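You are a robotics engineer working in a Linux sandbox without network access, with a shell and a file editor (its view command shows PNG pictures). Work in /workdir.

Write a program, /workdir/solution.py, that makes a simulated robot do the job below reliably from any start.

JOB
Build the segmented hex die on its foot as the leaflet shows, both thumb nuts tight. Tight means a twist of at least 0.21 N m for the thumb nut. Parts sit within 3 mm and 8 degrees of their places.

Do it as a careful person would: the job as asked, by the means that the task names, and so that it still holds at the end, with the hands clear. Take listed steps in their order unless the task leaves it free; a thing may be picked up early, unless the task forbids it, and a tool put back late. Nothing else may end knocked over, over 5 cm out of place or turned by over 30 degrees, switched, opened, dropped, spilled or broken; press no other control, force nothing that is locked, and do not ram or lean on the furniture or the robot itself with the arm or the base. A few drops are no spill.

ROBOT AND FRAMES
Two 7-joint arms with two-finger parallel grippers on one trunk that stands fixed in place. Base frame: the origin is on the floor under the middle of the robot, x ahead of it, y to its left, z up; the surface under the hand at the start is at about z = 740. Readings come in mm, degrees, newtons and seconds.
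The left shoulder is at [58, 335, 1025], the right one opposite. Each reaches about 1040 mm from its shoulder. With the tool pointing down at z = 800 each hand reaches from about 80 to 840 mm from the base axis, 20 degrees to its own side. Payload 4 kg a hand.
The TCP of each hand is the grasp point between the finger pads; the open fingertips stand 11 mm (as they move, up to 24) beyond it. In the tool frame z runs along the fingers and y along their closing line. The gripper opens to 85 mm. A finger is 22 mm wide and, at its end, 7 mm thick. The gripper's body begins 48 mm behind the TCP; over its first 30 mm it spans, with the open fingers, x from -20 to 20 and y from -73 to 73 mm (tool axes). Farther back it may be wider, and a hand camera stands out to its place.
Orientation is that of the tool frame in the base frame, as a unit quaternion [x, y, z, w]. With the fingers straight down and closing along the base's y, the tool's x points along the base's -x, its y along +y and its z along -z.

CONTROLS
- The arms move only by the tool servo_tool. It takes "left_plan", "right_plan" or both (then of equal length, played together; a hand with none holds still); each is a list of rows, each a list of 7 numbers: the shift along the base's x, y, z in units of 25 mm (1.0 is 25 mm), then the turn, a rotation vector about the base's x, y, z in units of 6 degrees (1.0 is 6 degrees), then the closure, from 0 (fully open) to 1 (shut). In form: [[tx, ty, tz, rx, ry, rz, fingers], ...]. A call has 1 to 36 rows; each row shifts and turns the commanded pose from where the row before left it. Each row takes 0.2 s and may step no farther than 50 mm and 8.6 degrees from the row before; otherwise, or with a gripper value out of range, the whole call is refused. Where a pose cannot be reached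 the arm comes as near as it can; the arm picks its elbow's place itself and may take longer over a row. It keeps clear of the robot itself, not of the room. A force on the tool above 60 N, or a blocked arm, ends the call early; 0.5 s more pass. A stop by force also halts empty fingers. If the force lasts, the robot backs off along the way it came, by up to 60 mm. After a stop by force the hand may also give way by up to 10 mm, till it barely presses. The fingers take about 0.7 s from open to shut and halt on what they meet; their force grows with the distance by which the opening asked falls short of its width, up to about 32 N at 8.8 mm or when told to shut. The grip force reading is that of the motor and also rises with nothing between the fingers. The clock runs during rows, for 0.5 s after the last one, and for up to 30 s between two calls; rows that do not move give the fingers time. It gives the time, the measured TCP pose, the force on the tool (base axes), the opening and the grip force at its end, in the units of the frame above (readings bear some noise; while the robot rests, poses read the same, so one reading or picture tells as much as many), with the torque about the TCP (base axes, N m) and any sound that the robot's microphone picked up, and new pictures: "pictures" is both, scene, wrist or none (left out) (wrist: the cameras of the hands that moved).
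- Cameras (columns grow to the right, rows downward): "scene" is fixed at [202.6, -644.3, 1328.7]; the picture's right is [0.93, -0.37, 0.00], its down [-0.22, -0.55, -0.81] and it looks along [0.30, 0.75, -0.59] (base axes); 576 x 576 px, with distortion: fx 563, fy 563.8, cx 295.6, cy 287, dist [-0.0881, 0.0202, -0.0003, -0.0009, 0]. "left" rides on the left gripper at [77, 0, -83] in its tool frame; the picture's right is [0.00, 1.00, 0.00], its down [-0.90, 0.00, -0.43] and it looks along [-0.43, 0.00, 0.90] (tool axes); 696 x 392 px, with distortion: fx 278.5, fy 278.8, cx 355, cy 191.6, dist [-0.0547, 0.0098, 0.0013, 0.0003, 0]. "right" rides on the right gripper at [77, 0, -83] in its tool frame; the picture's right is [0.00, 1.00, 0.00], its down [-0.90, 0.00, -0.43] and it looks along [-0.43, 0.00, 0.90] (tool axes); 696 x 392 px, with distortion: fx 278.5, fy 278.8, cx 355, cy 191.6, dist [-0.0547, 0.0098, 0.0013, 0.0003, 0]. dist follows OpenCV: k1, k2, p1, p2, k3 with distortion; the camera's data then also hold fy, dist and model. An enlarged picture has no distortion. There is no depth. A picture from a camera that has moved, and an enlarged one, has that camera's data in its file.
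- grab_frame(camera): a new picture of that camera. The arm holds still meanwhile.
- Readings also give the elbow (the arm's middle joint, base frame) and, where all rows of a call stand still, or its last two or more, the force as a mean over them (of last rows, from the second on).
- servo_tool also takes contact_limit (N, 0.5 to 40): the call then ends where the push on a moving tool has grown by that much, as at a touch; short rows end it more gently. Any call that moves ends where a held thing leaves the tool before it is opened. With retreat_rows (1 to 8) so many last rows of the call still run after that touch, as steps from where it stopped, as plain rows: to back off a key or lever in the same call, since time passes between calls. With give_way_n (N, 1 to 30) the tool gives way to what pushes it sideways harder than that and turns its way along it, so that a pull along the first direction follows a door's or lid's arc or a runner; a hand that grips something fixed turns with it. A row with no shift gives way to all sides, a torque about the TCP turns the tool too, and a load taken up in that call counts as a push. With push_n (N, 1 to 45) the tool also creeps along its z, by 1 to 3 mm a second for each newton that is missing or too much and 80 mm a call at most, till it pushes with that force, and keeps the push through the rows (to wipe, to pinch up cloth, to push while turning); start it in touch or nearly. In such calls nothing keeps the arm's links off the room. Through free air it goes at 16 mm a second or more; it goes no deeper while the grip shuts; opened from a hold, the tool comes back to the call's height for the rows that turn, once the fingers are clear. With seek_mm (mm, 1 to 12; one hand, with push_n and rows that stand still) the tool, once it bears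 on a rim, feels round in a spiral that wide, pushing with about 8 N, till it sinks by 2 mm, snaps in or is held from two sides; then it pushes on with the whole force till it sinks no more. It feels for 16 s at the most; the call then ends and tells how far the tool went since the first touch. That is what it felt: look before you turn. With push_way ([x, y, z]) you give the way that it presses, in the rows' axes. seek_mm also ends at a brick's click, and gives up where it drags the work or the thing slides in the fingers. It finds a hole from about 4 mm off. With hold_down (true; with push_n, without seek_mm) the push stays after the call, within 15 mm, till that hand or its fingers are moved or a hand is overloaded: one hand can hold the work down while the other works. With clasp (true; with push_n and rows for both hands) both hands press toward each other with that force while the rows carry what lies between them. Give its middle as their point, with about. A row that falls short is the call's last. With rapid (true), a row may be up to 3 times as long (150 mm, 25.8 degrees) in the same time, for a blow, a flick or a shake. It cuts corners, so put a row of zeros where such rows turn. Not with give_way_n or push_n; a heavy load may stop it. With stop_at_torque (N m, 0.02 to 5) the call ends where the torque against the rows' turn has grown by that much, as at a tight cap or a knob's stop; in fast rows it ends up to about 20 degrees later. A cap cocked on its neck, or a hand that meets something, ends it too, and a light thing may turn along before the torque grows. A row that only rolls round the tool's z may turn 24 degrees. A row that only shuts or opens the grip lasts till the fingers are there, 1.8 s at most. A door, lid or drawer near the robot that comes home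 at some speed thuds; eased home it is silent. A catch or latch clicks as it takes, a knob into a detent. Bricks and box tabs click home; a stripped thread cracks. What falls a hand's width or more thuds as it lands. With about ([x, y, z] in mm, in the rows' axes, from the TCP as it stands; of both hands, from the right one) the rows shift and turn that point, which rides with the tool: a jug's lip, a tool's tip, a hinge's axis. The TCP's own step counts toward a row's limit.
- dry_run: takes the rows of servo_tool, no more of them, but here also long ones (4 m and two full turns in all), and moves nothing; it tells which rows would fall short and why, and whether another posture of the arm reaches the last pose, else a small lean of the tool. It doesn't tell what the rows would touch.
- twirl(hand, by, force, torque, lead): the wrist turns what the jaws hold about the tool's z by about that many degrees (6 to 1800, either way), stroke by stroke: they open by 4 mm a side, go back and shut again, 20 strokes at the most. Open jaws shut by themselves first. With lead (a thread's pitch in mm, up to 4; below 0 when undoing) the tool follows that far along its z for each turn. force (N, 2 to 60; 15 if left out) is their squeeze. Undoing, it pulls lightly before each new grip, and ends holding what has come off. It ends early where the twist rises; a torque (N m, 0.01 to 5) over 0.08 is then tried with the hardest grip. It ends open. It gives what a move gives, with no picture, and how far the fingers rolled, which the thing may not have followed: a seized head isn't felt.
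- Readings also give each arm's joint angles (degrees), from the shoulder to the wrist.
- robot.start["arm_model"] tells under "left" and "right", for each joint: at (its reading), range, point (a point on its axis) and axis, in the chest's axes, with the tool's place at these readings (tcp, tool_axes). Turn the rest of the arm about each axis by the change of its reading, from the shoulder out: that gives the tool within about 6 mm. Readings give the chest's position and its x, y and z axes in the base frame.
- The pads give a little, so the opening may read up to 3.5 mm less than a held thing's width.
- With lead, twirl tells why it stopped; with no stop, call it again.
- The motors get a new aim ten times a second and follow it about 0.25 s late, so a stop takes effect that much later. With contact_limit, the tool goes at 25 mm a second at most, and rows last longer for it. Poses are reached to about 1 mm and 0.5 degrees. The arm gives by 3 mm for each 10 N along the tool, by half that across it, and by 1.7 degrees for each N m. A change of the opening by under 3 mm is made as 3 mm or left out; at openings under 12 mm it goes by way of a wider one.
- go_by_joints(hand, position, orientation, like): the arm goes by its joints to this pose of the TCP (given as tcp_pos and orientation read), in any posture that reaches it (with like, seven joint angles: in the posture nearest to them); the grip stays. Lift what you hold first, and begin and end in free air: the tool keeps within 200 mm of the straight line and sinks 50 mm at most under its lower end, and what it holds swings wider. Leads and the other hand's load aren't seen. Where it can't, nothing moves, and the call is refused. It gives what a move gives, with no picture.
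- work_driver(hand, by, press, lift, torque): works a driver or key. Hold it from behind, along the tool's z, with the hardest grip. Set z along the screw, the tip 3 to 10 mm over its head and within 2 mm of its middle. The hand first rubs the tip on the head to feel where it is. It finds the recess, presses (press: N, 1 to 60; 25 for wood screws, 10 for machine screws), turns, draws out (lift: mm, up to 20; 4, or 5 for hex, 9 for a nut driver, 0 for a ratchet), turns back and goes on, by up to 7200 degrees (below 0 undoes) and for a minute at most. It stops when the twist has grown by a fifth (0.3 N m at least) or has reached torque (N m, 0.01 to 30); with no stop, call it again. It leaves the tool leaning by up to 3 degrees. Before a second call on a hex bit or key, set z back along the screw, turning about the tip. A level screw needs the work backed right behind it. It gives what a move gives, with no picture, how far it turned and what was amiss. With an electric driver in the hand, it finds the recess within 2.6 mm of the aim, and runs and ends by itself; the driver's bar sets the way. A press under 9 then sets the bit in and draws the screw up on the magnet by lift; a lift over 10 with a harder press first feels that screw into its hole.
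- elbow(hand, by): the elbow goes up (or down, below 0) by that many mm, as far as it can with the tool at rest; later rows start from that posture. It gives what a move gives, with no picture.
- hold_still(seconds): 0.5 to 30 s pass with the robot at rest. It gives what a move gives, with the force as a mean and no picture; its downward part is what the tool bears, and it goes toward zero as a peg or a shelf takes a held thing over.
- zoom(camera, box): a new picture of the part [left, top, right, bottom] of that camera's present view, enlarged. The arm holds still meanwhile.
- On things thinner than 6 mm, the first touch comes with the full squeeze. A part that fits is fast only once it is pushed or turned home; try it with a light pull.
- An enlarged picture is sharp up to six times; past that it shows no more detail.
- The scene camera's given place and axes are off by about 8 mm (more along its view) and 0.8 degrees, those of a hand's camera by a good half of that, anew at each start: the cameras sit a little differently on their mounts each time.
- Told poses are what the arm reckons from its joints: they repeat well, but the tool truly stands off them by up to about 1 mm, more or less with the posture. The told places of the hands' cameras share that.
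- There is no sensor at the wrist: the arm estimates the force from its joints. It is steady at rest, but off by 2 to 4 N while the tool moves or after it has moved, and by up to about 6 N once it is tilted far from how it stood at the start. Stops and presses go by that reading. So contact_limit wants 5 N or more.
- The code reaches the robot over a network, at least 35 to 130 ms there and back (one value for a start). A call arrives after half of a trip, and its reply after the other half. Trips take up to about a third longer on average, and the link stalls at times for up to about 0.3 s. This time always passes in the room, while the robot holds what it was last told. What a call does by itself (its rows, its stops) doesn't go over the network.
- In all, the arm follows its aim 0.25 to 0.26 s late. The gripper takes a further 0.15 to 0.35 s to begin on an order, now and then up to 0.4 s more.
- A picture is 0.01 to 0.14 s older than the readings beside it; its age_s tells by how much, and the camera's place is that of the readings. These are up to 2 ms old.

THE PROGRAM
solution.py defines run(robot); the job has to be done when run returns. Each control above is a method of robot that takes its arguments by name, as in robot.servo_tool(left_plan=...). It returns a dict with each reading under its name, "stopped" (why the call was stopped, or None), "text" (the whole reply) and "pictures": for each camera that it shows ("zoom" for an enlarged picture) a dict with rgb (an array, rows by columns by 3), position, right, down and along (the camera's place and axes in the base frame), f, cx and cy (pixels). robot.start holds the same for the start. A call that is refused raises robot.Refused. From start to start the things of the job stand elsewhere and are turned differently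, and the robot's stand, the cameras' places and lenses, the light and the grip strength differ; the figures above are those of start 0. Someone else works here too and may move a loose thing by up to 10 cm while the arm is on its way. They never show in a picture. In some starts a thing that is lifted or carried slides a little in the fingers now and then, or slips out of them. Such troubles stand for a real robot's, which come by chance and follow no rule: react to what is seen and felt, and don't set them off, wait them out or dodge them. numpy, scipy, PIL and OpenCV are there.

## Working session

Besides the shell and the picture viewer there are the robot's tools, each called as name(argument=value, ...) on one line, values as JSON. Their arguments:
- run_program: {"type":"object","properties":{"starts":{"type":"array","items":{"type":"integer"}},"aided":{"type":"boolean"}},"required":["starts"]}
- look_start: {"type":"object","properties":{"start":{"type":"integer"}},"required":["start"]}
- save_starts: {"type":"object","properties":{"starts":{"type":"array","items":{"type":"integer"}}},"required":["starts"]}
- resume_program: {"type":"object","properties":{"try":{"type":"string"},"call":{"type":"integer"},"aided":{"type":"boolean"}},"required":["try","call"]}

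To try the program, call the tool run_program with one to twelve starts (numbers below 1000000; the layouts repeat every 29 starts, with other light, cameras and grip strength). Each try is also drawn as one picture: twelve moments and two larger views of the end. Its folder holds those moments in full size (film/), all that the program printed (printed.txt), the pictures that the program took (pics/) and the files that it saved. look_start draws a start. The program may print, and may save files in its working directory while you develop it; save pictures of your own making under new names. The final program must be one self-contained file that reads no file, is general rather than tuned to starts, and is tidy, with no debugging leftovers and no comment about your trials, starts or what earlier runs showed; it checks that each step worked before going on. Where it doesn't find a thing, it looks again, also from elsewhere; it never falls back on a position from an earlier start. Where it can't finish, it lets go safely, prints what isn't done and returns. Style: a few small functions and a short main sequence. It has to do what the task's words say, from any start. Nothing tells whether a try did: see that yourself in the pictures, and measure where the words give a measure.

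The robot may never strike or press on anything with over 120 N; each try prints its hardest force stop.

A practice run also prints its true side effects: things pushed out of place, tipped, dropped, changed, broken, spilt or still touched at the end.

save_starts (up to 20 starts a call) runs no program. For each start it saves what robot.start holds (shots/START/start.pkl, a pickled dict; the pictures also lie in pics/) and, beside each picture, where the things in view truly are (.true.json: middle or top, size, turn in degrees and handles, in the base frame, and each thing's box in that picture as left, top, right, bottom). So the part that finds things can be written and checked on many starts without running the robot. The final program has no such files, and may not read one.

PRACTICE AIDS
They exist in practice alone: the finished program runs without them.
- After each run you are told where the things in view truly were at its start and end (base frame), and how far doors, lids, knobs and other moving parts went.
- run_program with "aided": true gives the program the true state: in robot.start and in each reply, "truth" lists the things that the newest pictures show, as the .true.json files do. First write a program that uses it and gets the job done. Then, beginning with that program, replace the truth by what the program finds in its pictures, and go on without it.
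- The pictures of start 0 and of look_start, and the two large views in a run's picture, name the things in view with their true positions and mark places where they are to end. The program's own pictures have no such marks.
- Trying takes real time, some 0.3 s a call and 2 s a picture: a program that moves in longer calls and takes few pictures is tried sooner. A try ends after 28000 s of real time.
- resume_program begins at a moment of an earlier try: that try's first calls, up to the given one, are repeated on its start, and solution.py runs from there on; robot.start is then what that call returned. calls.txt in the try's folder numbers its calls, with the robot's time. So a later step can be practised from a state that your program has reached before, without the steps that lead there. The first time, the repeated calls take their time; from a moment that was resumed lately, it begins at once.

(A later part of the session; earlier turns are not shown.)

View /workdir/runs/002_start0/pics/001_zoom.png

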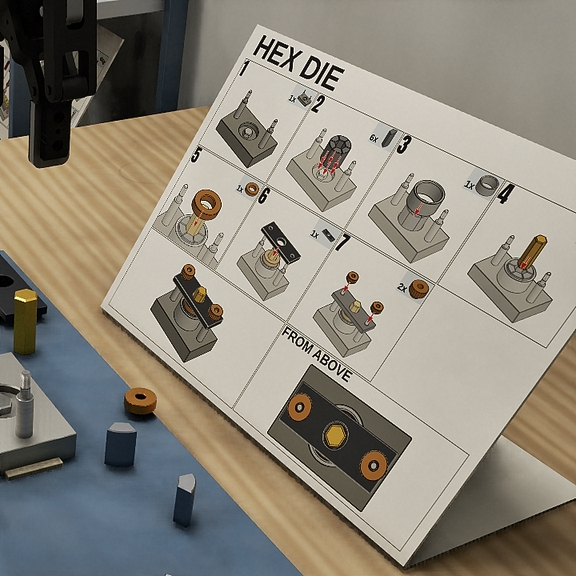

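View /workdir/runs/002_start0/pics/002_zoom.png

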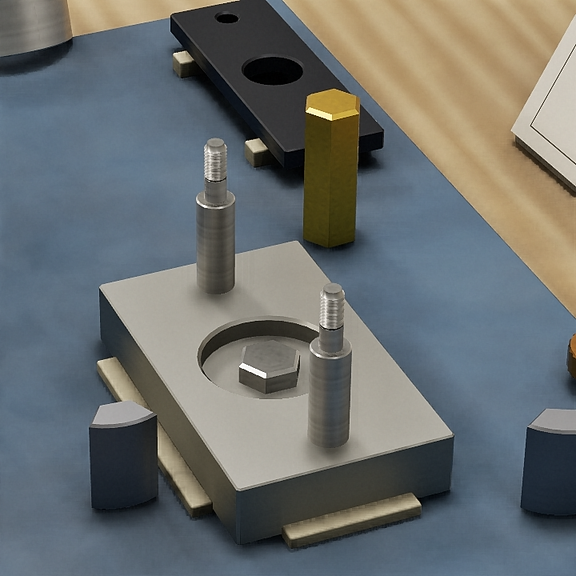

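View /workdir/runs/002_start0/pics/003_zoom.png

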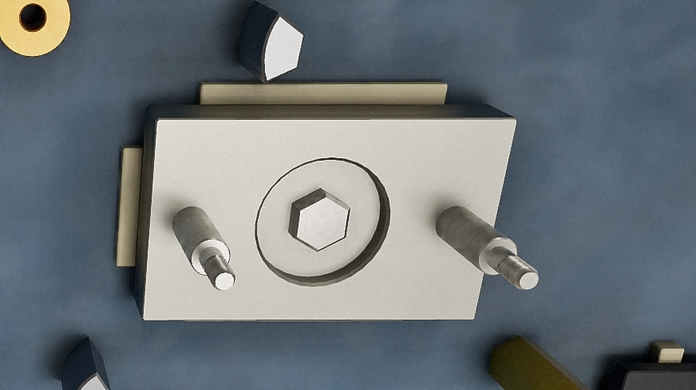

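View /workdir/runs/002_start0/pics/004_right.png

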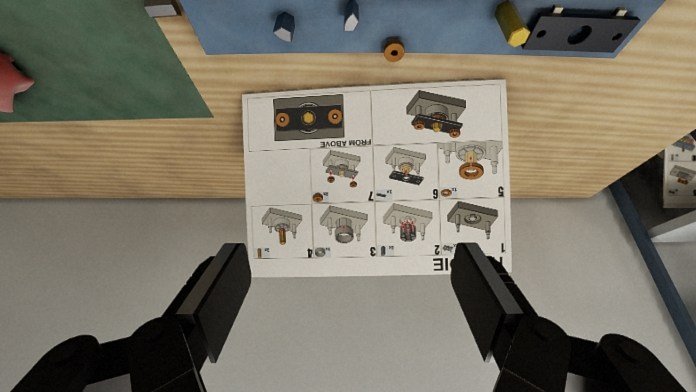

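View /workdir/runs/002_start0/film.png

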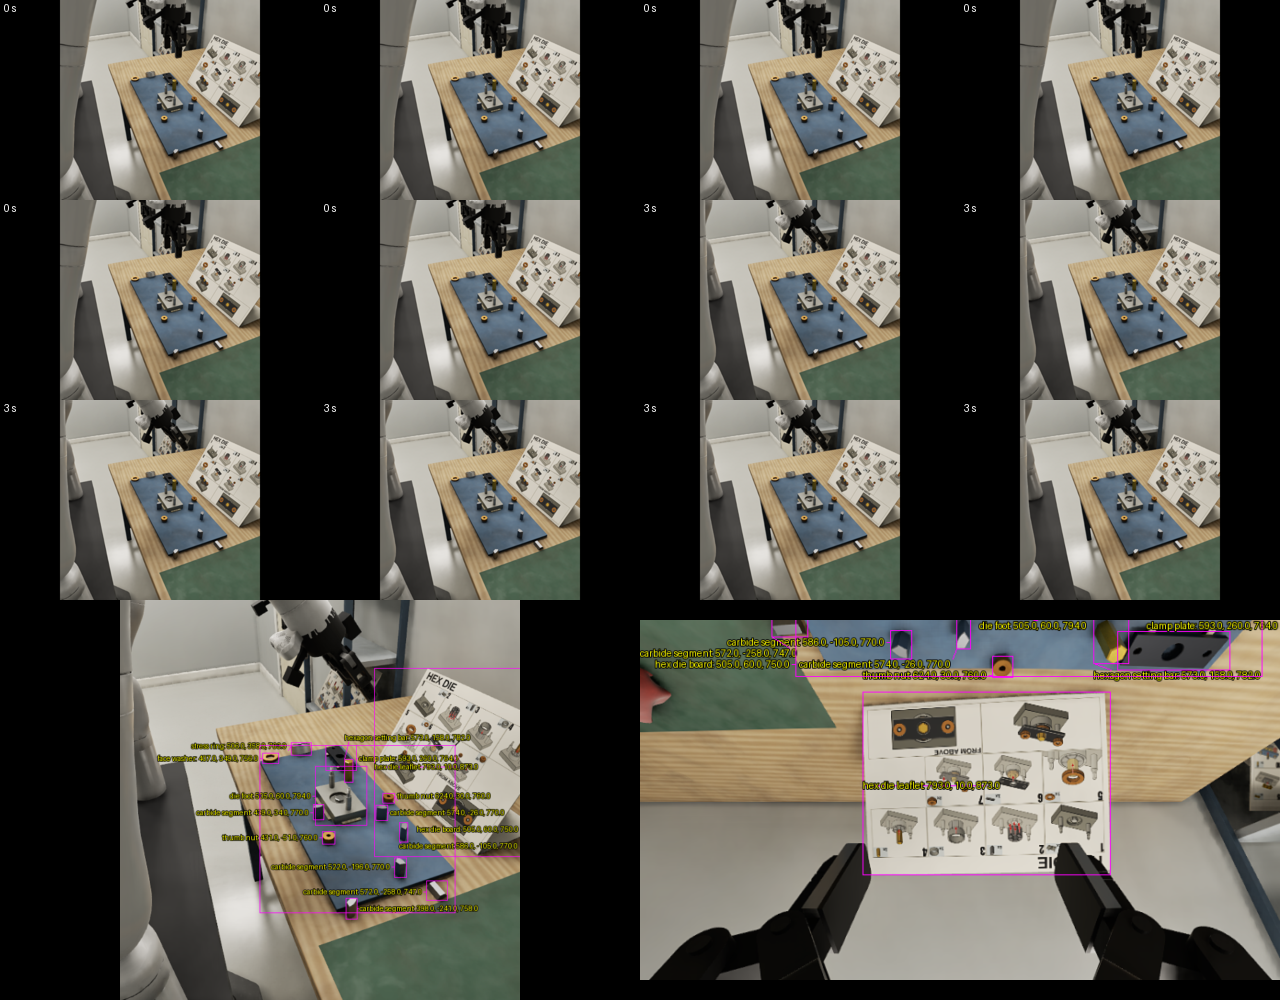

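```bash
cd /workdir && mkdir -p tmp && python3 -c "
from PIL import Image
ims=[Image.open(f'runs/002_start0/pics/00{i}_zoom.png').rotate(180) for i in (6,7,8,9)]
print([i.size for i in ims])
w,h=ims[0].size
o=Image.new('RGB',(2*w,2*h))
o.paste(ims[3],(0,0));o.paste(ims[2],(w,0));o.paste(ims[1],(0,h));o.paste(ims[0],(w,h))
o.save('tmp/leaf.png')
# montage of starts
for k in range(0,20,10):
  o=Image.new('RGB',(696*2,392*5))
  for i in range(10):
    o.paste(Image.open(f'shots/{k+i}/pics/000_right.png'),((i%2)*696,(i//2)*392))
  o.save(f'tmp/m{k}.png')
"
python3 - <<'EOF'
import json,glob
for s in range(20):
    things={}
    for f in sorted(glob.glob(f'/workdir/shots/{s}/pics/*.true.json')):
        for t in json.load(open(f))['things']:
            things[(t['name'],tuple(t['centre']))]=t
    print('---',s)
    for k,t in things.items():
        print('  ',t['name'],t['centre'],t['size'],t['yaw'],t['tilt'],t['foot_top_z'])
EOF
```

```text
[(696, 390), (696, 390), (696, 390), (696, 390)]
--- 0
   carbide segment [522.0, -196.0, 770.0] [14.0, 24.0, 36.0] 18.0 0 [752.0, 788.0]
   carbide segment [586.0, -105.0, 770.0] [14.0, 24.0, 36.0] -34.0 0 [752.0, 788.0]
   carbide segment [574.0, -26.0, 770.0] [14.0, 24.0, 36.0] -117.0 0 [752.0, 788.0]
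   carbide segment [439.0, 34.0, 770.0] [14.0, 24.0, 36.0] -95.0 0 [752.0, 788.0]
   carbide segment [398.0, -241.0, 758.0] [14.0, 24.0, 36.0] -60.0 0 [740.0, 776.0]
   carbide segment [572.0, -258.0, 747.0] [14.0, 24.0, 36.0] 2.0 90 [739.0, 754.0]
   stress ring [506.0, 358.0, 763.0] [59.0, 59.0, 26.0] 152.0 21 [736.0, 789.0]
   hexagon setting bar [573.0, 158.0, 782.0] [20.0, 23.0, 60.0] -147.0 0 [752.0, 812.0]
   face washer [407.0, 349.0, 756.0] [47.0, 47.0, 9.0] 4.0 0 [752.0, 761.0]
   clamp plate [593.0, 260.0, 764.0] [126.0, 44.0, 9.0] -90.0 0 [760.0, 769.0]
   thumb nut [431.0, -51.0, 760.0] [28.0, 28.0, 16.0] 53.0 0 [752.0, 768.0]
   thumb nut [624.0, 30.0, 760.0] [28.0, 28.0, 16.0] 46.0 0 [752.0, 768.0]
   die foot [505.0, 60.0, 794.0] [132.0, 80.0, 84.0] -90.0 0 [752.0, 836.0]
   hex die board [505.0, 60.0, 750.0] [580.0, 260.0, 20.0] -90.0 0 [740.0, 760.0]
   hex die leaflet [793.0, 10.0, 873.0] [420.0, 193.0, 265.0] -86.0 0 [740.0, 1005.0]
--- 1
   carbide segment [250.0, -302.0, 747.0] [14.0, 24.0, 36.0] -72.0 90 [740.0, 753.0]
   carbide segment [335.0, 102.0, 770.0] [14.0, 24.0, 36.0] 162.0 0 [752.0, 788.0]
   carbide segment [296.0, -17.0, 770.0] [14.0, 24.0, 36.0] 83.0 0 [752.0, 788.0]
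   carbide segment [566.0, -41.0, 747.0] [14.0, 24.0, 36.0] -54.0 90 [740.0, 753.0]
   carbide segment [283.0, -210.0, 770.0] [14.0, 24.0, 36.0] -90.0 0 [752.0, 788.0]
   carbide segment [513.0, -247.0, 770.0] [14.0, 24.0, 36.0] 48.0 0 [752.0, 788.0]
   stress ring [409.0, 238.0, 765.0] [59.0, 59.0, 26.0] -176.0 0 [752.0, 778.0]
   hexagon setting bar [319.0, 47.0, 782.0] [20.0, 23.0, 60.0] 69.0 0 [752.0, 812.0]
   face washer [301.0, -107.0, 756.0] [47.0, 47.0, 9.0] 97.0 0 [752.0, 761.0]
   clamp plate [493.0, 160.0, 764.0] [126.0, 44.0, 9.0] -90.0 0 [760.0, 769.0]
   thumb nut [265.0, 96.0, 750.0] [28.0, 28.0, 16.0] 62.0 24 [735.0, 766.0]
   thumb nut [513.0, 5.0, 760.0] [28.0, 28.0, 16.0] 151.0 0 [752.0, 768.0]
   die foot [405.0, -40.0, 794.0] [132.0, 80.0, 84.0] -90.0 0 [752.0, 836.0]
   hex die board [405.0, -40.0, 750.0] [580.0, 260.0, 20.0] -90.0 0 [740.0, 760.0]
   hex die leaflet [684.0, -71.0, 873.0] [420.0, 193.0, 265.0] -86.0 0 [740.0, 1005.0]
--- 2
   carbide segment [599.0, -119.0, 770.0] [14.0, 24.0, 36.0] 62.0 0 [752.0, 788.0]
   carbide segment [436.0, -48.0, 770.0] [14.0, 24.0, 36.0] 92.0 0 [752.0, 788.0]
   carbide segment [478.0, -156.0, 770.0] [14.0, 24.0, 36.0] 84.0 0 [752.0, 788.0]
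   carbide segment [396.0, -184.0, 770.0] [14.0, 24.0, 36.0] -146.0 0 [752.0, 788.0]
   carbide segment [619.0, -190.0, 770.0] [14.0, 24.0, 36.0] -126.0 0 [752.0, 788.0]
   carbide segment [626.0, 60.0, 770.0] [14.0, 24.0, 36.0] 167.0 0 [752.0, 788.0]
   stress ring [388.0, 122.0, 765.0] [59.0, 59.0, 26.0] -46.0 0 [752.0, 778.0]
   hexagon setting bar [436.0, 20.0, 782.0] [20.0, 23.0, 60.0] -106.0 0 [752.0, 812.0]
   face washer [390.0, 279.0, 756.0] [47.0, 47.0, 9.0] 142.0 0 [752.0, 761.0]
   clamp plate [593.0, 210.0, 764.0] [126.0, 44.0, 9.0] -90.0 0 [760.0, 769.0]
   thumb nut [489.0, 173.0, 760.0] [28.0, 28.0, 16.0] 50.0 0 [752.0, 768.0]
   thumb nut [364.0, 194.0, 752.0] [28.0, 28.0, 16.0] -21.0 51 [734.0, 770.0]
   die foot [505.0, 10.0, 794.0] [132.0, 80.0, 84.0] -90.0 0 [752.0, 836.0]
   hex die board [505.0, 10.0, 750.0] [580.0, 260.0, 20.0] -90.0 0 [740.0, 760.0]
   hex die leaflet [766.0, 22.0, 873.0] [420.0, 193.0, 265.0] -92.0 0 [740.0, 1005.0]
--- 3
   carbide segment [287.0, -6.0, 770.0] [14.0, 24.0, 36.0] -114.0 0 [752.0, 788.0]
   carbide segment [547.0, -198.0, 758.0] [14.0, 24.0, 36.0] -168.0 0 [740.0, 776.0]
   carbide segment [291.0, -179.0, 770.0] [14.0, 24.0, 36.0] 64.0 0 [752.0, 788.0]
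   carbide segment [389.0, -228.0, 770.0] [14.0, 24.0, 36.0] 145.0 0 [752.0, 788.0]
   carbide segment [525.0, -56.0, 770.0] [14.0, 24.0, 36.0] 124.0 0 [752.0, 788.0]
   carbide segment [499.0, -136.0, 770.0] [14.0, 24.0, 36.0] 70.0 0 [752.0, 788.0]
   stress ring [381.0, 69.0, 765.0] [59.0, 59.0, 26.0] -88.0 0 [752.0, 778.0]
   hexagon setting bar [474.0, -82.0, 782.0] [20.0, 23.0, 60.0] 144.0 0 [752.0, 812.0]
   face washer [428.0, 142.0, 756.0] [47.0, 47.0, 9.0] 8.0 0 [752.0, 761.0]
   clamp plate [493.0, 160.0, 764.0] [126.0, 44.0, 9.0] -90.0 0 [760.0, 769.0]
   thumb nut [544.0, 17.0, 752.0] [28.0, 28.0, 16.0] -125.0 58 [732.0, 773.0]
   thumb nut [488.0, 24.0, 760.0] [28.0, 28.0, 16.0] -179.0 0 [752.0, 768.0]
   hex die leaflet [711.0, -103.0, 873.0] [420.0, 193.0, 265.0] -94.0 0 [740.0, 1005.0]
   die foot [405.0, -40.0, 794.0] [132.0, 80.0, 84.0] -90.0 0 [752.0, 836.0]
   hex die board [405.0, -40.0, 750.0] [580.0, 260.0, 20.0] -90.0 0 [740.0, 760.0]
--- 4
   carbide segment [565.0, 109.0, 770.0] [14.0, 24.0, 36.0] 80.0 0 [752.0, 788.0]
   carbide segment [475.0, -50.0, 770.0] [14.0, 24.0, 36.0] -98.0 0 [752.0, 788.0]
   carbide segment [539.0, -127.0, 770.0] [14.0, 24.0, 36.0] 69.0 0 [752.0, 788.0]
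   carbide segment [484.0, -262.0, 748.0] [14.0, 24.0, 36.0] -160.0 90 [735.0, 762.0]
   carbide segment [460.0, -86.0, 770.0] [14.0, 24.0, 36.0] 101.0 0 [752.0, 788.0]
   carbide segment [541.0, 22.0, 770.0] [14.0, 24.0, 36.0] -94.0 0 [752.0, 788.0]
   stress ring [338.0, 111.0, 765.0] [59.0, 59.0, 26.0] 115.0 0 [752.0, 778.0]
   hexagon setting bar [551.0, -43.0, 782.0] [20.0, 23.0, 60.0] 98.0 0 [752.0, 812.0]
   face washer [427.0, 331.0, 756.0] [47.0, 47.0, 9.0] 132.0 0 [752.0, 761.0]
   clamp plate [543.0, 260.0, 764.0] [126.0, 44.0, 9.0] -90.0 0 [760.0, 769.0]
   thumb nut [329.0, 1.0, 760.0] [28.0, 28.0, 16.0] -150.0 0 [752.0, 768.0]
   thumb nut [309.0, 269.0, 754.0] [28.0, 28.0, 16.0] 88.0 90 [738.0, 770.0]
   die foot [455.0, 60.0, 794.0] [132.0, 80.0, 84.0] -90.0 0 [752.0, 836.0]
   hex die leaflet [757.0, 8.0, 873.0] [420.0, 193.0, 265.0] -97.0 0 [740.0, 1005.0]
   hex die board [455.0, 60.0, 750.0] [580.0, 260.0, 20.0] -90.0 0 [740.0, 760.0]
--- 5
   carbide segment [466.0, -75.0, 770.0] [14.0, 24.0, 36.0] 142.0 0 [752.0, 788.0]
   carbide segment [584.0, -365.0, 770.0] [14.0, 24.0, 36.0] -23.0 0 [752.0, 788.0]
   carbide segment [646.0, -293.0, 770.0] [14.0, 24.0, 36.0] 152.0 0 [752.0, 788.0]
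   carbide segment [464.0, -221.0, 770.0] [14.0, 24.0, 36.0] -49.0 0 [752.0, 788.0]
   carbide segment [616.0, -406.0, 747.0] [14.0, 24.0, 36.0] -5.0 90 [739.0, 754.0]
   carbide segment [563.0, -211.0, 770.0] [14.0, 24.0, 36.0] 72.0 0 [752.0, 788.0]
   stress ring [411.0, 110.0, 761.0] [59.0, 59.0, 26.0] -130.0 18 [736.0, 786.0]
   hexagon setting bar [389.0, -257.0, 750.0] [20.0, 23.0, 60.0] -93.0 90 [735.0, 765.0]
   face washer [496.0, 186.0, 756.0] [47.0, 47.0, 9.0] -3.0 0 [752.0, 761.0]
   clamp plate [643.0, 110.0, 764.0] [126.0, 44.0, 9.0] -90.0 0 [760.0, 769.0]
   thumb nut [694.0, -256.0, 752.0] [28.0, 28.0, 16.0] 94.0 58 [735.0, 770.0]
   thumb nut [661.0, -46.0, 760.0] [28.0, 28.0, 16.0] -57.0 0 [752.0, 768.0]
   die foot [555.0, -90.0, 794.0] [132.0, 80.0, 84.0] -90.0 0 [752.0, 836.0]
   hex die board [555.0, -90.0, 750.0] [580.0, 260.0, 20.0] -90.0 0 [740.0, 760.0]
--- 6
   carbide segment [424.0, -213.0, 770.0] [14.0, 24.0, 36.0] 95.0 0 [752.0, 788.0]
   carbide segment [562.0, -172.0, 770.0] [14.0, 24.0, 36.0] -162.0 0 [752.0, 788.0]
   carbide segment [343.0, 49.0, 770.0] [14.0, 24.0, 36.0] 82.0 0 [752.0, 788.0]
   carbide segment [352.0, 143.0, 770.0] [14.0, 24.0, 36.0] 92.0 0 [752.0, 788.0]
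   carbide segment [549.0, 46.0, 770.0] [14.0, 24.0, 36.0] -113.0 0 [752.0, 788.0]
   carbide segment [457.0, -59.0, 770.0] [14.0, 24.0, 36.0] -97.0 0 [752.0, 788.0]
   stress ring [380.0, 195.0, 765.0] [59.0, 59.0, 26.0] -90.0 0 [752.0, 778.0]
   hexagon setting bar [353.0, -164.0, 782.0] [20.0, 23.0, 60.0] -110.0 0 [752.0, 812.0]
   face washer [351.0, 357.0, 754.0] [47.0, 47.0, 9.0] -124.0 25 [736.0, 771.0]
   clamp plate [543.0, 260.0, 764.0] [126.0, 44.0, 9.0] -90.0 0 [760.0, 769.0]
   thumb nut [381.0, -3.0, 760.0] [28.0, 28.0, 16.0] -15.0 0 [752.0, 768.0]
   thumb nut [415.0, 360.0, 750.0] [28.0, 28.0, 16.0] 10.0 23 [736.0, 764.0]
   die foot [455.0, 60.0, 794.0] [132.0, 80.0, 84.0] -90.0 0 [752.0, 836.0]
   hex die board [455.0, 60.0, 750.0] [580.0, 260.0, 20.0] -90.0 0 [740.0, 760.0]
   hex die leaflet [742.0, 160.0, 873.0] [420.0, 193.0, 265.0] -88.0 0 [740.0, 1005.0]
--- 7
   carbide segment [597.0, -45.0, 758.0] [14.0, 24.0, 36.0] -164.0 0 [740.0, 776.0]
   carbide segment [327.0, -210.0, 770.0] [14.0, 24.0, 36.0] -179.0 0 [752.0, 788.0]
   carbide segment [463.0, -149.0, 770.0] [14.0, 24.0, 36.0] -1.0 0 [752.0, 788.0]
   carbide segment [595.0, -173.0, 758.0] [14.0, 24.0, 36.0] 13.0 0 [740.0, 776.0]
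   carbide segment [316.0, 53.0, 758.0] [14.0, 24.0, 36.0] 160.0 0 [740.0, 776.0]
   carbide segment [353.0, 22.0, 770.0] [14.0, 24.0, 36.0] -72.0 0 [752.0, 788.0]
   stress ring [329.0, 123.0, 765.0] [59.0, 59.0, 26.0] 178.0 0 [752.0, 778.0]
   hexagon setting bar [349.0, -72.0, 782.0] [20.0, 23.0, 60.0] -132.0 0 [752.0, 812.0]
   face washer [468.0, 118.0, 756.0] [47.0, 47.0, 9.0] -16.0 0 [752.0, 761.0]
   clamp plate [543.0, 160.0, 764.0] [126.0, 44.0, 9.0] -90.0 0 [760.0, 769.0]
   thumb nut [467.0, 226.0, 760.0] [28.0, 28.0, 16.0] 72.0 0 [752.0, 768.0]
   thumb nut [399.0, 275.0, 754.0] [28.0, 28.0, 16.0] 0.0 90 [738.0, 770.0]
   die foot [455.0, -40.0, 794.0] [132.0, 80.0, 84.0] -90.0 0 [752.0, 836.0]
   hex die board [455.0, -40.0, 750.0] [580.0, 260.0, 20.0] -90.0 0 [740.0, 760.0]
   hex die leaflet [750.0, -72.0, 873.0] [420.0, 193.0, 265.0] -94.0 0 [740.0, 1005.0]
--- 8
   carbide segment [536.0, -39.0, 770.0] [14.0, 24.0, 36.0] 159.0 0 [752.0, 788.0]
   carbide segment [533.0, -131.0, 770.0] [14.0, 24.0, 36.0] 14.0 0 [752.0, 788.0]
   carbide segment [616.0, -148.0, 748.0] [14.0, 24.0, 36.0] -115.0 90 [735.0, 762.0]
   carbide segment [609.0, -244.0, 747.0] [14.0, 24.0, 36.0] 89.0 90 [739.0, 754.0]
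   carbide segment [330.0, -131.0, 770.0] [14.0, 24.0, 36.0] -8.0 0 [752.0, 788.0]
   carbide segment [502.0, -183.0, 770.0] [14.0, 24.0, 36.0] -21.0 0 [752.0, 788.0]
   stress ring [339.0, 17.0, 765.0] [59.0, 59.0, 26.0] 83.0 0 [752.0, 778.0]
   hexagon setting bar [544.0, -191.0, 782.0] [20.0, 23.0, 60.0] 163.0 0 [752.0, 812.0]
   face washer [419.0, 74.0, 756.0] [47.0, 47.0, 9.0] -28.0 0 [752.0, 761.0]
   clamp plate [543.0, 110.0, 764.0] [126.0, 44.0, 9.0] -90.0 0 [760.0, 769.0]
   thumb nut [356.0, 216.0, 754.0] [28.0, 28.0, 16.0] -1.0 90 [736.0, 772.0]
   thumb nut [291.0, 79.0, 748.0] [28.0, 28.0, 16.0] -82.0 180 [740.0, 756.0]
   die foot [455.0, -90.0, 794.0] [132.0, 80.0, 84.0] -90.0 0 [752.0, 836.0]
   hex die leaflet [733.0, -171.0, 873.0] [420.0, 193.0, 265.0] -91.0 0 [740.0, 1005.0]
   hex die board [455.0, -90.0, 750.0] [580.0, 260.0, 20.0] -90.0 0 [740.0, 760.0]
--- 9
   carbide segment [520.0, -6.0, 770.0] [14.0, 24.0, 36.0] -62.0 0 [752.0, 788.0]
   carbide segment [464.0, -311.0, 770.0] [14.0, 24.0, 36.0] -177.0 0 [752.0, 788.0]
   carbide segment [276.0, -112.0, 770.0] [14.0, 24.0, 36.0] 138.0 0 [752.0, 788.0]
   carbide segment [377.0, -290.0, 770.0] [14.0, 24.0, 36.0] -165.0 0 [752.0, 788.0]
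   carbide segment [244.0, -319.0, 747.0] [14.0, 24.0, 36.0] 105.0 90 [740.0, 753.0]
   carbide segment [444.0, -212.0, 770.0] [14.0, 24.0, 36.0] 58.0 0 [752.0, 788.0]
   stress ring [300.0, 45.0, 765.0] [59.0, 59.0, 26.0] -159.0 0 [752.0, 778.0]
   hexagon setting bar [318.0, -360.0, 750.0] [20.0, 23.0, 60.0] -38.0 90 [735.0, 765.0]
   face washer [397.0, 216.0, 756.0] [47.0, 47.0, 9.0] 114.0 0 [752.0, 761.0]
   clamp plate [493.0, 160.0, 764.0] [126.0, 44.0, 9.0] -90.0 0 [760.0, 769.0]
   thumb nut [300.0, -70.0, 760.0] [28.0, 28.0, 16.0] 171.0 0 [752.0, 768.0]
   thumb nut [265.0, 245.0, 752.0] [28.0, 28.0, 16.0] 167.0 56 [735.0, 770.0]
   die foot [405.0, -40.0, 794.0] [132.0, 80.0, 84.0] -90.0 0 [752.0, 836.0]
   hex die board [405.0, -40.0, 750.0] [580.0, 260.0, 20.0] -90.0 0 [740.0, 760.0]
   hex die leaflet [671.0, -37.0, 873.0] [420.0, 193.0, 265.0] -86.0 0 [740.0, 1005.0]
--- 10
   carbide segment [331.0, -238.0, 770.0] [14.0, 24.0, 36.0] -95.0 0 [752.0, 788.0]
   carbide segment [528.0, -320.0, 770.0] [14.0, 24.0, 36.0] -42.0 0 [752.0, 788.0]
   carbide segment [295.0, -151.0, 747.0] [14.0, 24.0, 36.0] -92.0 90 [740.0, 753.0]
   carbide segment [504.0, -242.0, 770.0] [14.0, 24.0, 36.0] 38.0 0 [752.0, 788.0]
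   carbide segment [507.0, -367.0, 770.0] [14.0, 24.0, 36.0] 130.0 0 [752.0, 788.0]
   carbide segment [557.0, -283.0, 770.0] [14.0, 24.0, 36.0] 113.0 0 [752.0, 788.0]
   stress ring [350.0, -63.0, 765.0] [59.0, 59.0, 26.0] -24.0 0 [752.0, 778.0]
   hexagon setting bar [328.0, -326.0, 782.0] [20.0, 23.0, 60.0] 164.0 0 [752.0, 812.0]
   face washer [339.0, 46.0, 756.0] [47.0, 47.0, 9.0] -54.0 0 [752.0, 761.0]
   clamp plate [543.0, 110.0, 764.0] [126.0, 44.0, 9.0] -90.0 0 [760.0, 769.0]
   thumb nut [359.0, 169.0, 760.0] [28.0, 28.0, 16.0] 35.0 0 [752.0, 768.0]
   thumb nut [568.0, -29.0, 760.0] [28.0, 28.0, 16.0] -45.0 0 [752.0, 768.0]
   die foot [455.0, -90.0, 794.0] [132.0, 80.0, 84.0] -90.0 0 [752.0, 836.0]
   hex die board [455.0, -90.0, 750.0] [580.0, 260.0, 20.0] -90.0 0 [740.0, 760.0]
   hex die leaflet [725.0, -15.0, 873.0] [420.0, 193.0, 265.0] -86.0 0 [740.0, 1005.0]
--- 11
   carbide segment [596.0, -63.0, 770.0] [14.0, 24.0, 36.0] 128.0 0 [752.0, 788.0]
   carbide segment [571.0, -217.0, 770.0] [14.0, 24.0, 36.0] -15.0 0 [752.0, 788.0]
   carbide segment [611.0, -130.0, 770.0] [14.0, 24.0, 36.0] -96.0 0 [752.0, 788.0]
   carbide segment [652.0, 166.0, 770.0] [14.0, 24.0, 36.0] 98.0 0 [752.0, 788.0]
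   carbide segment [684.0, 67.0, 770.0] [14.0, 24.0, 36.0] -17.0 0 [752.0, 788.0]
   carbide segment [434.0, 2.0, 770.0] [14.0, 24.0, 36.0] -158.0 0 [752.0, 788.0]
   stress ring [435.0, 128.0, 765.0] [59.0, 59.0, 26.0] 171.0 0 [752.0, 778.0]
   hexagon setting bar [669.0, -82.0, 782.0] [20.0, 23.0, 60.0] 97.0 0 [752.0, 812.0]
   face washer [554.0, 199.0, 756.0] [47.0, 47.0, 9.0] -38.0 0 [752.0, 761.0]
   clamp plate [643.0, 260.0, 764.0] [126.0, 44.0, 9.0] -90.0 0 [760.0, 769.0]
   thumb nut [534.0, -56.0, 760.0] [28.0, 28.0, 16.0] 178.0 0 [752.0, 768.0]
   thumb nut [629.0, 121.0, 760.0] [28.0, 28.0, 16.0] 77.0 0 [752.0, 768.0]
   die foot [555.0, 60.0, 794.0] [132.0, 80.0, 84.0] -90.0 0 [752.0, 836.0]
   hex die board [555.0, 60.0, 750.0] [580.0, 260.0, 20.0] -90.0 0 [740.0, 760.0]
--- 12
   carbide segment [596.0, -91.0, 758.0] [14.0, 24.0, 36.0] -145.0 0 [740.0, 776.0]
   carbide segment [541.0, 20.0, 770.0] [14.0, 24.0, 36.0] 113.0 0 [752.0, 788.0]
   carbide segment [301.0, -197.0, 747.0] [14.0, 24.0, 36.0] 91.0 90 [739.0, 754.0]
   carbide segment [295.0, -6.0, 748.0] [14.0, 24.0, 36.0] -82.0 90 [735.0, 762.0]
   carbide segment [515.0, -297.0, 770.0] [14.0, 24.0, 36.0] -147.0 0 [752.0, 788.0]
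   carbide segment [394.0, -291.0, 770.0] [14.0, 24.0, 36.0] 124.0 0 [752.0, 788.0]
   stress ring [404.0, 141.0, 765.0] [59.0, 59.0, 26.0] 33.0 0 [752.0, 778.0]
   hexagon setting bar [483.0, -368.0, 750.0] [20.0, 23.0, 60.0] 83.0 90 [740.0, 760.0]
   face washer [374.0, -108.0, 756.0] [47.0, 47.0, 9.0] -94.0 0 [752.0, 761.0]
   clamp plate [543.0, 160.0, 764.0] [126.0, 44.0, 9.0] -90.0 0 [760.0, 769.0]
   thumb nut [311.0, 199.0, 751.0] [28.0, 28.0, 16.0] -64.0 45 [731.0, 770.0]
   thumb nut [535.0, -36.0, 760.0] [28.0, 28.0, 16.0] 46.0 0 [752.0, 768.0]
   hex die leaflet [742.0, 54.0, 873.0] [420.0, 193.0, 265.0] -85.0 0 [740.0, 1005.0]
   die foot [455.0, -40.0, 794.0] [132.0, 80.0, 84.0] -90.0 0 [752.0, 836.0]
   hex die board [455.0, -40.0, 750.0] [580.0, 260.0, 20.0] -90.0 0 [740.0, 760.0]
--- 13
   carbide segment [574.0, -81.0, 770.0] [14.0, 24.0, 36.0] 174.0 0 [752.0, 788.0]
   carbide segment [556.0, -257.0, 770.0] [14.0, 24.0, 36.0] 32.0 0 [752.0, 788.0]
   carbide segment [402.0, -189.0, 770.0] [14.0, 24.0, 36.0] -179.0 0 [752.0, 788.0]
   carbide segment [358.0, -341.0, 758.0] [14.0, 24.0, 36.0] -30.0 0 [740.0, 776.0]
   carbide segment [490.0, -270.0, 770.0] [14.0, 24.0, 36.0] -59.0 0 [752.0, 788.0]
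   carbide segment [538.0, -105.0, 770.0] [14.0, 24.0, 36.0] -156.0 0 [752.0, 788.0]
   stress ring [380.0, 95.0, 765.0] [59.0, 59.0, 26.0] -90.0 0 [752.0, 778.0]
   hexagon setting bar [409.0, -279.0, 782.0] [20.0, 23.0, 60.0] -60.0 0 [752.0, 812.0]
   face washer [452.0, 133.0, 756.0] [47.0, 47.0, 9.0] 96.0 0 [752.0, 761.0]
   clamp plate [543.0, 160.0, 764.0] [126.0, 44.0, 9.0] -90.0 0 [760.0, 769.0]
   thumb nut [565.0, -209.0, 760.0] [28.0, 28.0, 16.0] -38.0 0 [752.0, 768.0]
   thumb nut [333.0, -20.0, 760.0] [28.0, 28.0, 16.0] -138.0 0 [752.0, 768.0]
   die foot [455.0, -40.0, 794.0] [132.0, 80.0, 84.0] -90.0 0 [752.0, 836.0]
   hex die board [455.0, -40.0, 750.0] [580.0, 260.0, 20.0] -90.0 0 [740.0, 760.0]
   hex die leaflet [749.0, 59.0, 873.0] [420.0, 193.0, 265.0] -87.0 0 [740.0, 1005.0]
--- 14
   carbide segment [441.0, 255.0, 770.0] [14.0, 24.0, 36.0] 41.0 0 [752.0, 788.0]
   carbide segment [429.0, -53.0, 770.0] [14.0, 24.0, 36.0] -158.0 0 [752.0, 788.0]
   carbide segment [477.0, -110.0, 770.0] [14.0, 24.0, 36.0] -132.0 0 [752.0, 788.0]
   carbide segment [237.0, 132.0, 748.0] [14.0, 24.0, 36.0] 96.0 90 [735.0, 762.0]
   carbide segment [507.0, 112.0, 770.0] [14.0, 24.0, 36.0] -140.0 0 [752.0, 788.0]
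   carbide segment [481.0, -152.0, 770.0] [14.0, 24.0, 36.0] -7.0 0 [752.0, 788.0]
   stress ring [284.0, 55.0, 765.0] [59.0, 59.0, 26.0] -125.0 0 [752.0, 778.0]
   hexagon setting bar [511.0, 48.0, 782.0] [20.0, 23.0, 60.0] -63.0 0 [752.0, 812.0]
   face washer [264.0, 295.0, 752.0] [47.0, 47.0, 9.0] 64.0 21 [737.0, 768.0]
   clamp plate [493.0, 260.0, 764.0] [126.0, 44.0, 9.0] -90.0 0 [760.0, 769.0]
   thumb nut [359.0, 338.0, 760.0] [28.0, 28.0, 16.0] -1.0 0 [752.0, 768.0]
   thumb nut [401.0, 360.0, 750.0] [28.0, 28.0, 16.0] 85.0 25 [737.0, 764.0]
   die foot [405.0, 60.0, 794.0] [132.0, 80.0, 84.0] -90.0 0 [752.0, 836.0]
   hex die board [405.0, 60.0, 750.0] [580.0, 260.0, 20.0] -90.0 0 [740.0, 760.0]
   hex die leaflet [677.0, -56.0, 873.0] [420.0, 193.0, 265.0] -88.0 0 [740.0, 1005.0]
--- 15
   carbide segment [470.0, -419.0, 770.0] [14.0, 24.0, 36.0] -90.0 0 [752.0, 788.0]
   carbide segment [312.0, -401.0, 770.0] [14.0, 24.0, 36.0] -1.0 0 [752.0, 788.0]
   carbide segment [420.0, -453.0, 747.0] [14.0, 24.0, 36.0] 178.0 90 [739.0, 754.0]
   carbide segment [295.0, -179.0, 770.0] [14.0, 24.0, 36.0] 138.0 0 [752.0, 788.0]
   carbide segment [420.0, -252.0, 770.0] [14.0, 24.0, 36.0] 172.0 0 [752.0, 788.0]
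   carbide segment [246.0, -239.0, 747.0] [14.0, 24.0, 36.0] 99.0 90 [739.0, 754.0]
   stress ring [299.0, 7.0, 765.0] [59.0, 59.0, 26.0] 10.0 0 [752.0, 778.0]
   hexagon setting bar [567.0, -292.0, 750.0] [20.0, 23.0, 60.0] -104.0 90 [740.0, 760.0]
   face washer [280.0, -89.0, 756.0] [47.0, 47.0, 9.0] -9.0 0 [752.0, 761.0]
   clamp plate [493.0, 60.0, 764.0] [126.0, 44.0, 9.0] -90.0 0 [760.0, 769.0]
   thumb nut [497.0, -212.0, 760.0] [28.0, 28.0, 16.0] 88.0 0 [752.0, 768.0]
   thumb nut [412.0, -1.0, 760.0] [28.0, 28.0, 16.0] -15.0 0 [752.0, 768.0]
   hex die leaflet [716.0, -109.0, 873.0] [420.0, 193.0, 265.0] -87.0 0 [740.0, 1005.0]
   die foot [405.0, -140.0, 794.0] [132.0, 80.0, 84.0] -90.0 0 [752.0, 836.0]
   hex die board [405.0, -140.0, 750.0] [580.0, 260.0, 20.0] -90.0 0 [740.0, 760.0]
--- 16
   carbide segment [425.0, -168.0, 770.0] [14.0, 24.0, 36.0] 69.0 0 [752.0, 788.0]
   carbide segment [283.0, -231.0, 770.0] [14.0, 24.0, 36.0] -146.0 0 [752.0, 788.0]
   carbide segment [506.0, -290.0, 770.0] [14.0, 24.0, 36.0] 79.0 0 [752.0, 788.0]
   carbide segment [254.0, -74.0, 747.0] [14.0, 24.0, 36.0] -90.0 90 [739.0, 754.0]
   carbide segment [473.0, -118.0, 770.0] [14.0, 24.0, 36.0] 152.0 0 [752.0, 788.0]
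   carbide segment [359.0, -307.0, 770.0] [14.0, 24.0, 36.0] 47.0 0 [752.0, 788.0]
   stress ring [300.0, 6.0, 765.0] [59.0, 59.0, 26.0] 1.0 0 [752.0, 778.0]
   hexagon setting bar [429.0, -323.0, 782.0] [20.0, 23.0, 60.0] 70.0 0 [752.0, 812.0]
   face washer [283.0, 113.0, 756.0] [47.0, 47.0, 9.0] 146.0 0 [752.0, 761.0]
   clamp plate [493.0, 160.0, 764.0] [126.0, 44.0, 9.0] -90.0 0 [760.0, 769.0]
   thumb nut [525.0, -51.0, 760.0] [28.0, 28.0, 16.0] -110.0 0 [752.0, 768.0]
   thumb nut [386.0, 62.0, 760.0] [28.0, 28.0, 16.0] 28.0 0 [752.0, 768.0]
   hex die leaflet [674.0, -3.0, 873.0] [420.0, 193.0, 265.0] -91.0 0 [740.0, 1005.0]
   die foot [405.0, -40.0, 794.0] [132.0, 80.0, 84.0] -90.0 0 [752.0, 836.0]
   hex die board [405.0, -40.0, 750.0] [580.0, 260.0, 20.0] -90.0 0 [740.0, 760.0]
--- 17
   carbide segment [536.0, -368.0, 770.0] [14.0, 24.0, 36.0] -81.0 0 [752.0, 788.0]
   carbide segment [602.0, -109.0, 770.0] [14.0, 24.0, 36.0] -56.0 0 [752.0, 788.0]
   carbide segment [516.0, -310.0, 770.0] [14.0, 24.0, 36.0] -83.0 0 [752.0, 788.0]
   carbide segment [536.0, 12.0, 770.0] [14.0, 24.0, 36.0] 84.0 0 [752.0, 788.0]
   carbide segment [354.0, -327.0, 747.0] [14.0, 24.0, 36.0] 142.0 90 [740.0, 753.0]
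   carbide segment [597.0, -400.0, 770.0] [14.0, 24.0, 36.0] 151.0 0 [752.0, 788.0]
   stress ring [514.0, 109.0, 765.0] [59.0, 59.0, 26.0] -21.0 0 [752.0, 778.0]
   hexagon setting bar [587.0, -241.0, 782.0] [20.0, 23.0, 60.0] 59.0 0 [752.0, 812.0]
   face washer [372.0, -92.0, 755.0] [47.0, 47.0, 9.0] 35.0 30 [735.0, 775.0]
   clamp plate [593.0, 60.0, 764.0] [126.0, 44.0, 9.0] -90.0 0 [760.0, 769.0]
   thumb nut [360.0, -25.0, 751.0] [28.0, 28.0, 16.0] -132.0 45 [731.0, 770.0]
   thumb nut [395.0, -160.0, 760.0] [28.0, 28.0, 16.0] -171.0 0 [752.0, 768.0]
   die foot [505.0, -140.0, 794.0] [132.0, 80.0, 84.0] -90.0 0 [752.0, 836.0]
   hex die board [505.0, -140.0, 750.0] [580.0, 260.0, 20.0] -90.0 0 [740.0, 760.0]
--- 18
   carbide segment [616.0, -179.0, 770.0] [14.0, 24.0, 36.0] -14.0 0 [752.0, 788.0]
   carbide segment [534.0, -153.0, 770.0] [14.0, 24.0, 36.0] 93.0 0 [752.0, 788.0]
   carbide segment [467.0, 153.0, 770.0] [14.0, 24.0, 36.0] 110.0 0 [752.0, 788.0]
   carbide segment [394.0, 24.0, 770.0] [14.0, 24.0, 36.0] 115.0 0 [752.0, 788.0]
   carbide segment [623.0, -125.0, 770.0] [14.0, 24.0, 36.0] 74.0 0 [752.0, 788.0]
   carbide segment [345.0, -174.0, 748.0] [14.0, 24.0, 36.0] 83.0 90 [735.0, 762.0]
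   stress ring [379.0, 135.0, 765.0] [59.0, 59.0, 26.0] 139.0 0 [752.0, 778.0]
   hexagon setting bar [531.0, -68.0, 782.0] [20.0, 23.0, 60.0] -152.0 0 [752.0, 812.0]
   face washer [377.0, 288.0, 756.0] [47.0, 47.0, 9.0] -132.0 0 [752.0, 761.0]
   clamp plate [593.0, 260.0, 764.0] [126.0, 44.0, 9.0] -90.0 0 [760.0, 769.0]
   thumb nut [591.0, 164.0, 760.0] [28.0, 28.0, 16.0] 80.0 0 [752.0, 768.0]
   thumb nut [484.0, 314.0, 760.0] [28.0, 28.0, 16.0] -18.0 0 [752.0, 768.0]
   die foot [505.0, 60.0, 794.0] [132.0, 80.0, 84.0] -90.0 0 [752.0, 836.0]
   hex die board [505.0, 60.0, 750.0] [580.0, 260.0, 20.0] -90.0 0 [740.0, 760.0]
   hex die leaflet [803.0, 30.0, 873.0] [420.0, 193.0, 265.0] -94.0 0 [740.0, 1005.0]
--- 19
   carbide segment [520.0, 202.0, 770.0] [14.0, 24.0, 36.0] 159.0 0 [752.0, 788.0]
   carbide segment [577.0, -180.0, 770.0] [14.0, 24.0, 36.0] 125.0 0 [752.0, 788.0]
   carbide segment [363.0, -229.0, 758.0] [14.0, 24.0, 36.0] 45.0 0 [740.0, 776.0]
   carbide segment [342.0, -284.0, 747.0] [14.0, 24.0, 36.0] -90.0 90 [739.0, 754.0]
   carbide segment [536.0, -155.0, 770.0] [14.0, 24.0, 36.0] 73.0 0 [752.0, 788.0]
   carbide segment [440.0, -61.0, 770.0] [14.0, 24.0, 36.0] 7.0 0 [752.0, 788.0]
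   stress ring [609.0, -91.0, 765.0] [59.0, 59.0, 26.0] -75.0 0 [752.0, 778.0]
   hexagon setting bar [536.0, -218.0, 782.0] [20.0, 23.0, 60.0] -83.0 0 [752.0, 812.0]
   face washer [413.0, 54.0, 756.0] [47.0, 47.0, 9.0] 37.0 0 [752.0, 761.0]
   clamp plate [593.0, 210.0, 764.0] [126.0, 44.0, 9.0] -90.0 0 [760.0, 769.0]
   thumb nut [381.0, -64.0, 760.0] [28.0, 28.0, 16.0] -174.0 0 [752.0, 768.0]
   thumb nut [620.0, 91.0, 760.0] [28.0, 28.0, 16.0] 136.0 0 [752.0, 768.0]
   die foot [505.0, 10.0, 794.0] [132.0, 80.0, 84.0] -90.0 0 [752.0, 836.0]
   hex die board [505.0, 10.0, 750.0] [580.0, 260.0, 20.0] -90.0 0 [740.0, 760.0]
   hex die leaflet [793.0, 111.0, 873.0] [420.0, 193.0, 265.0] -83.0 0 [740.0, 1005.0]
```

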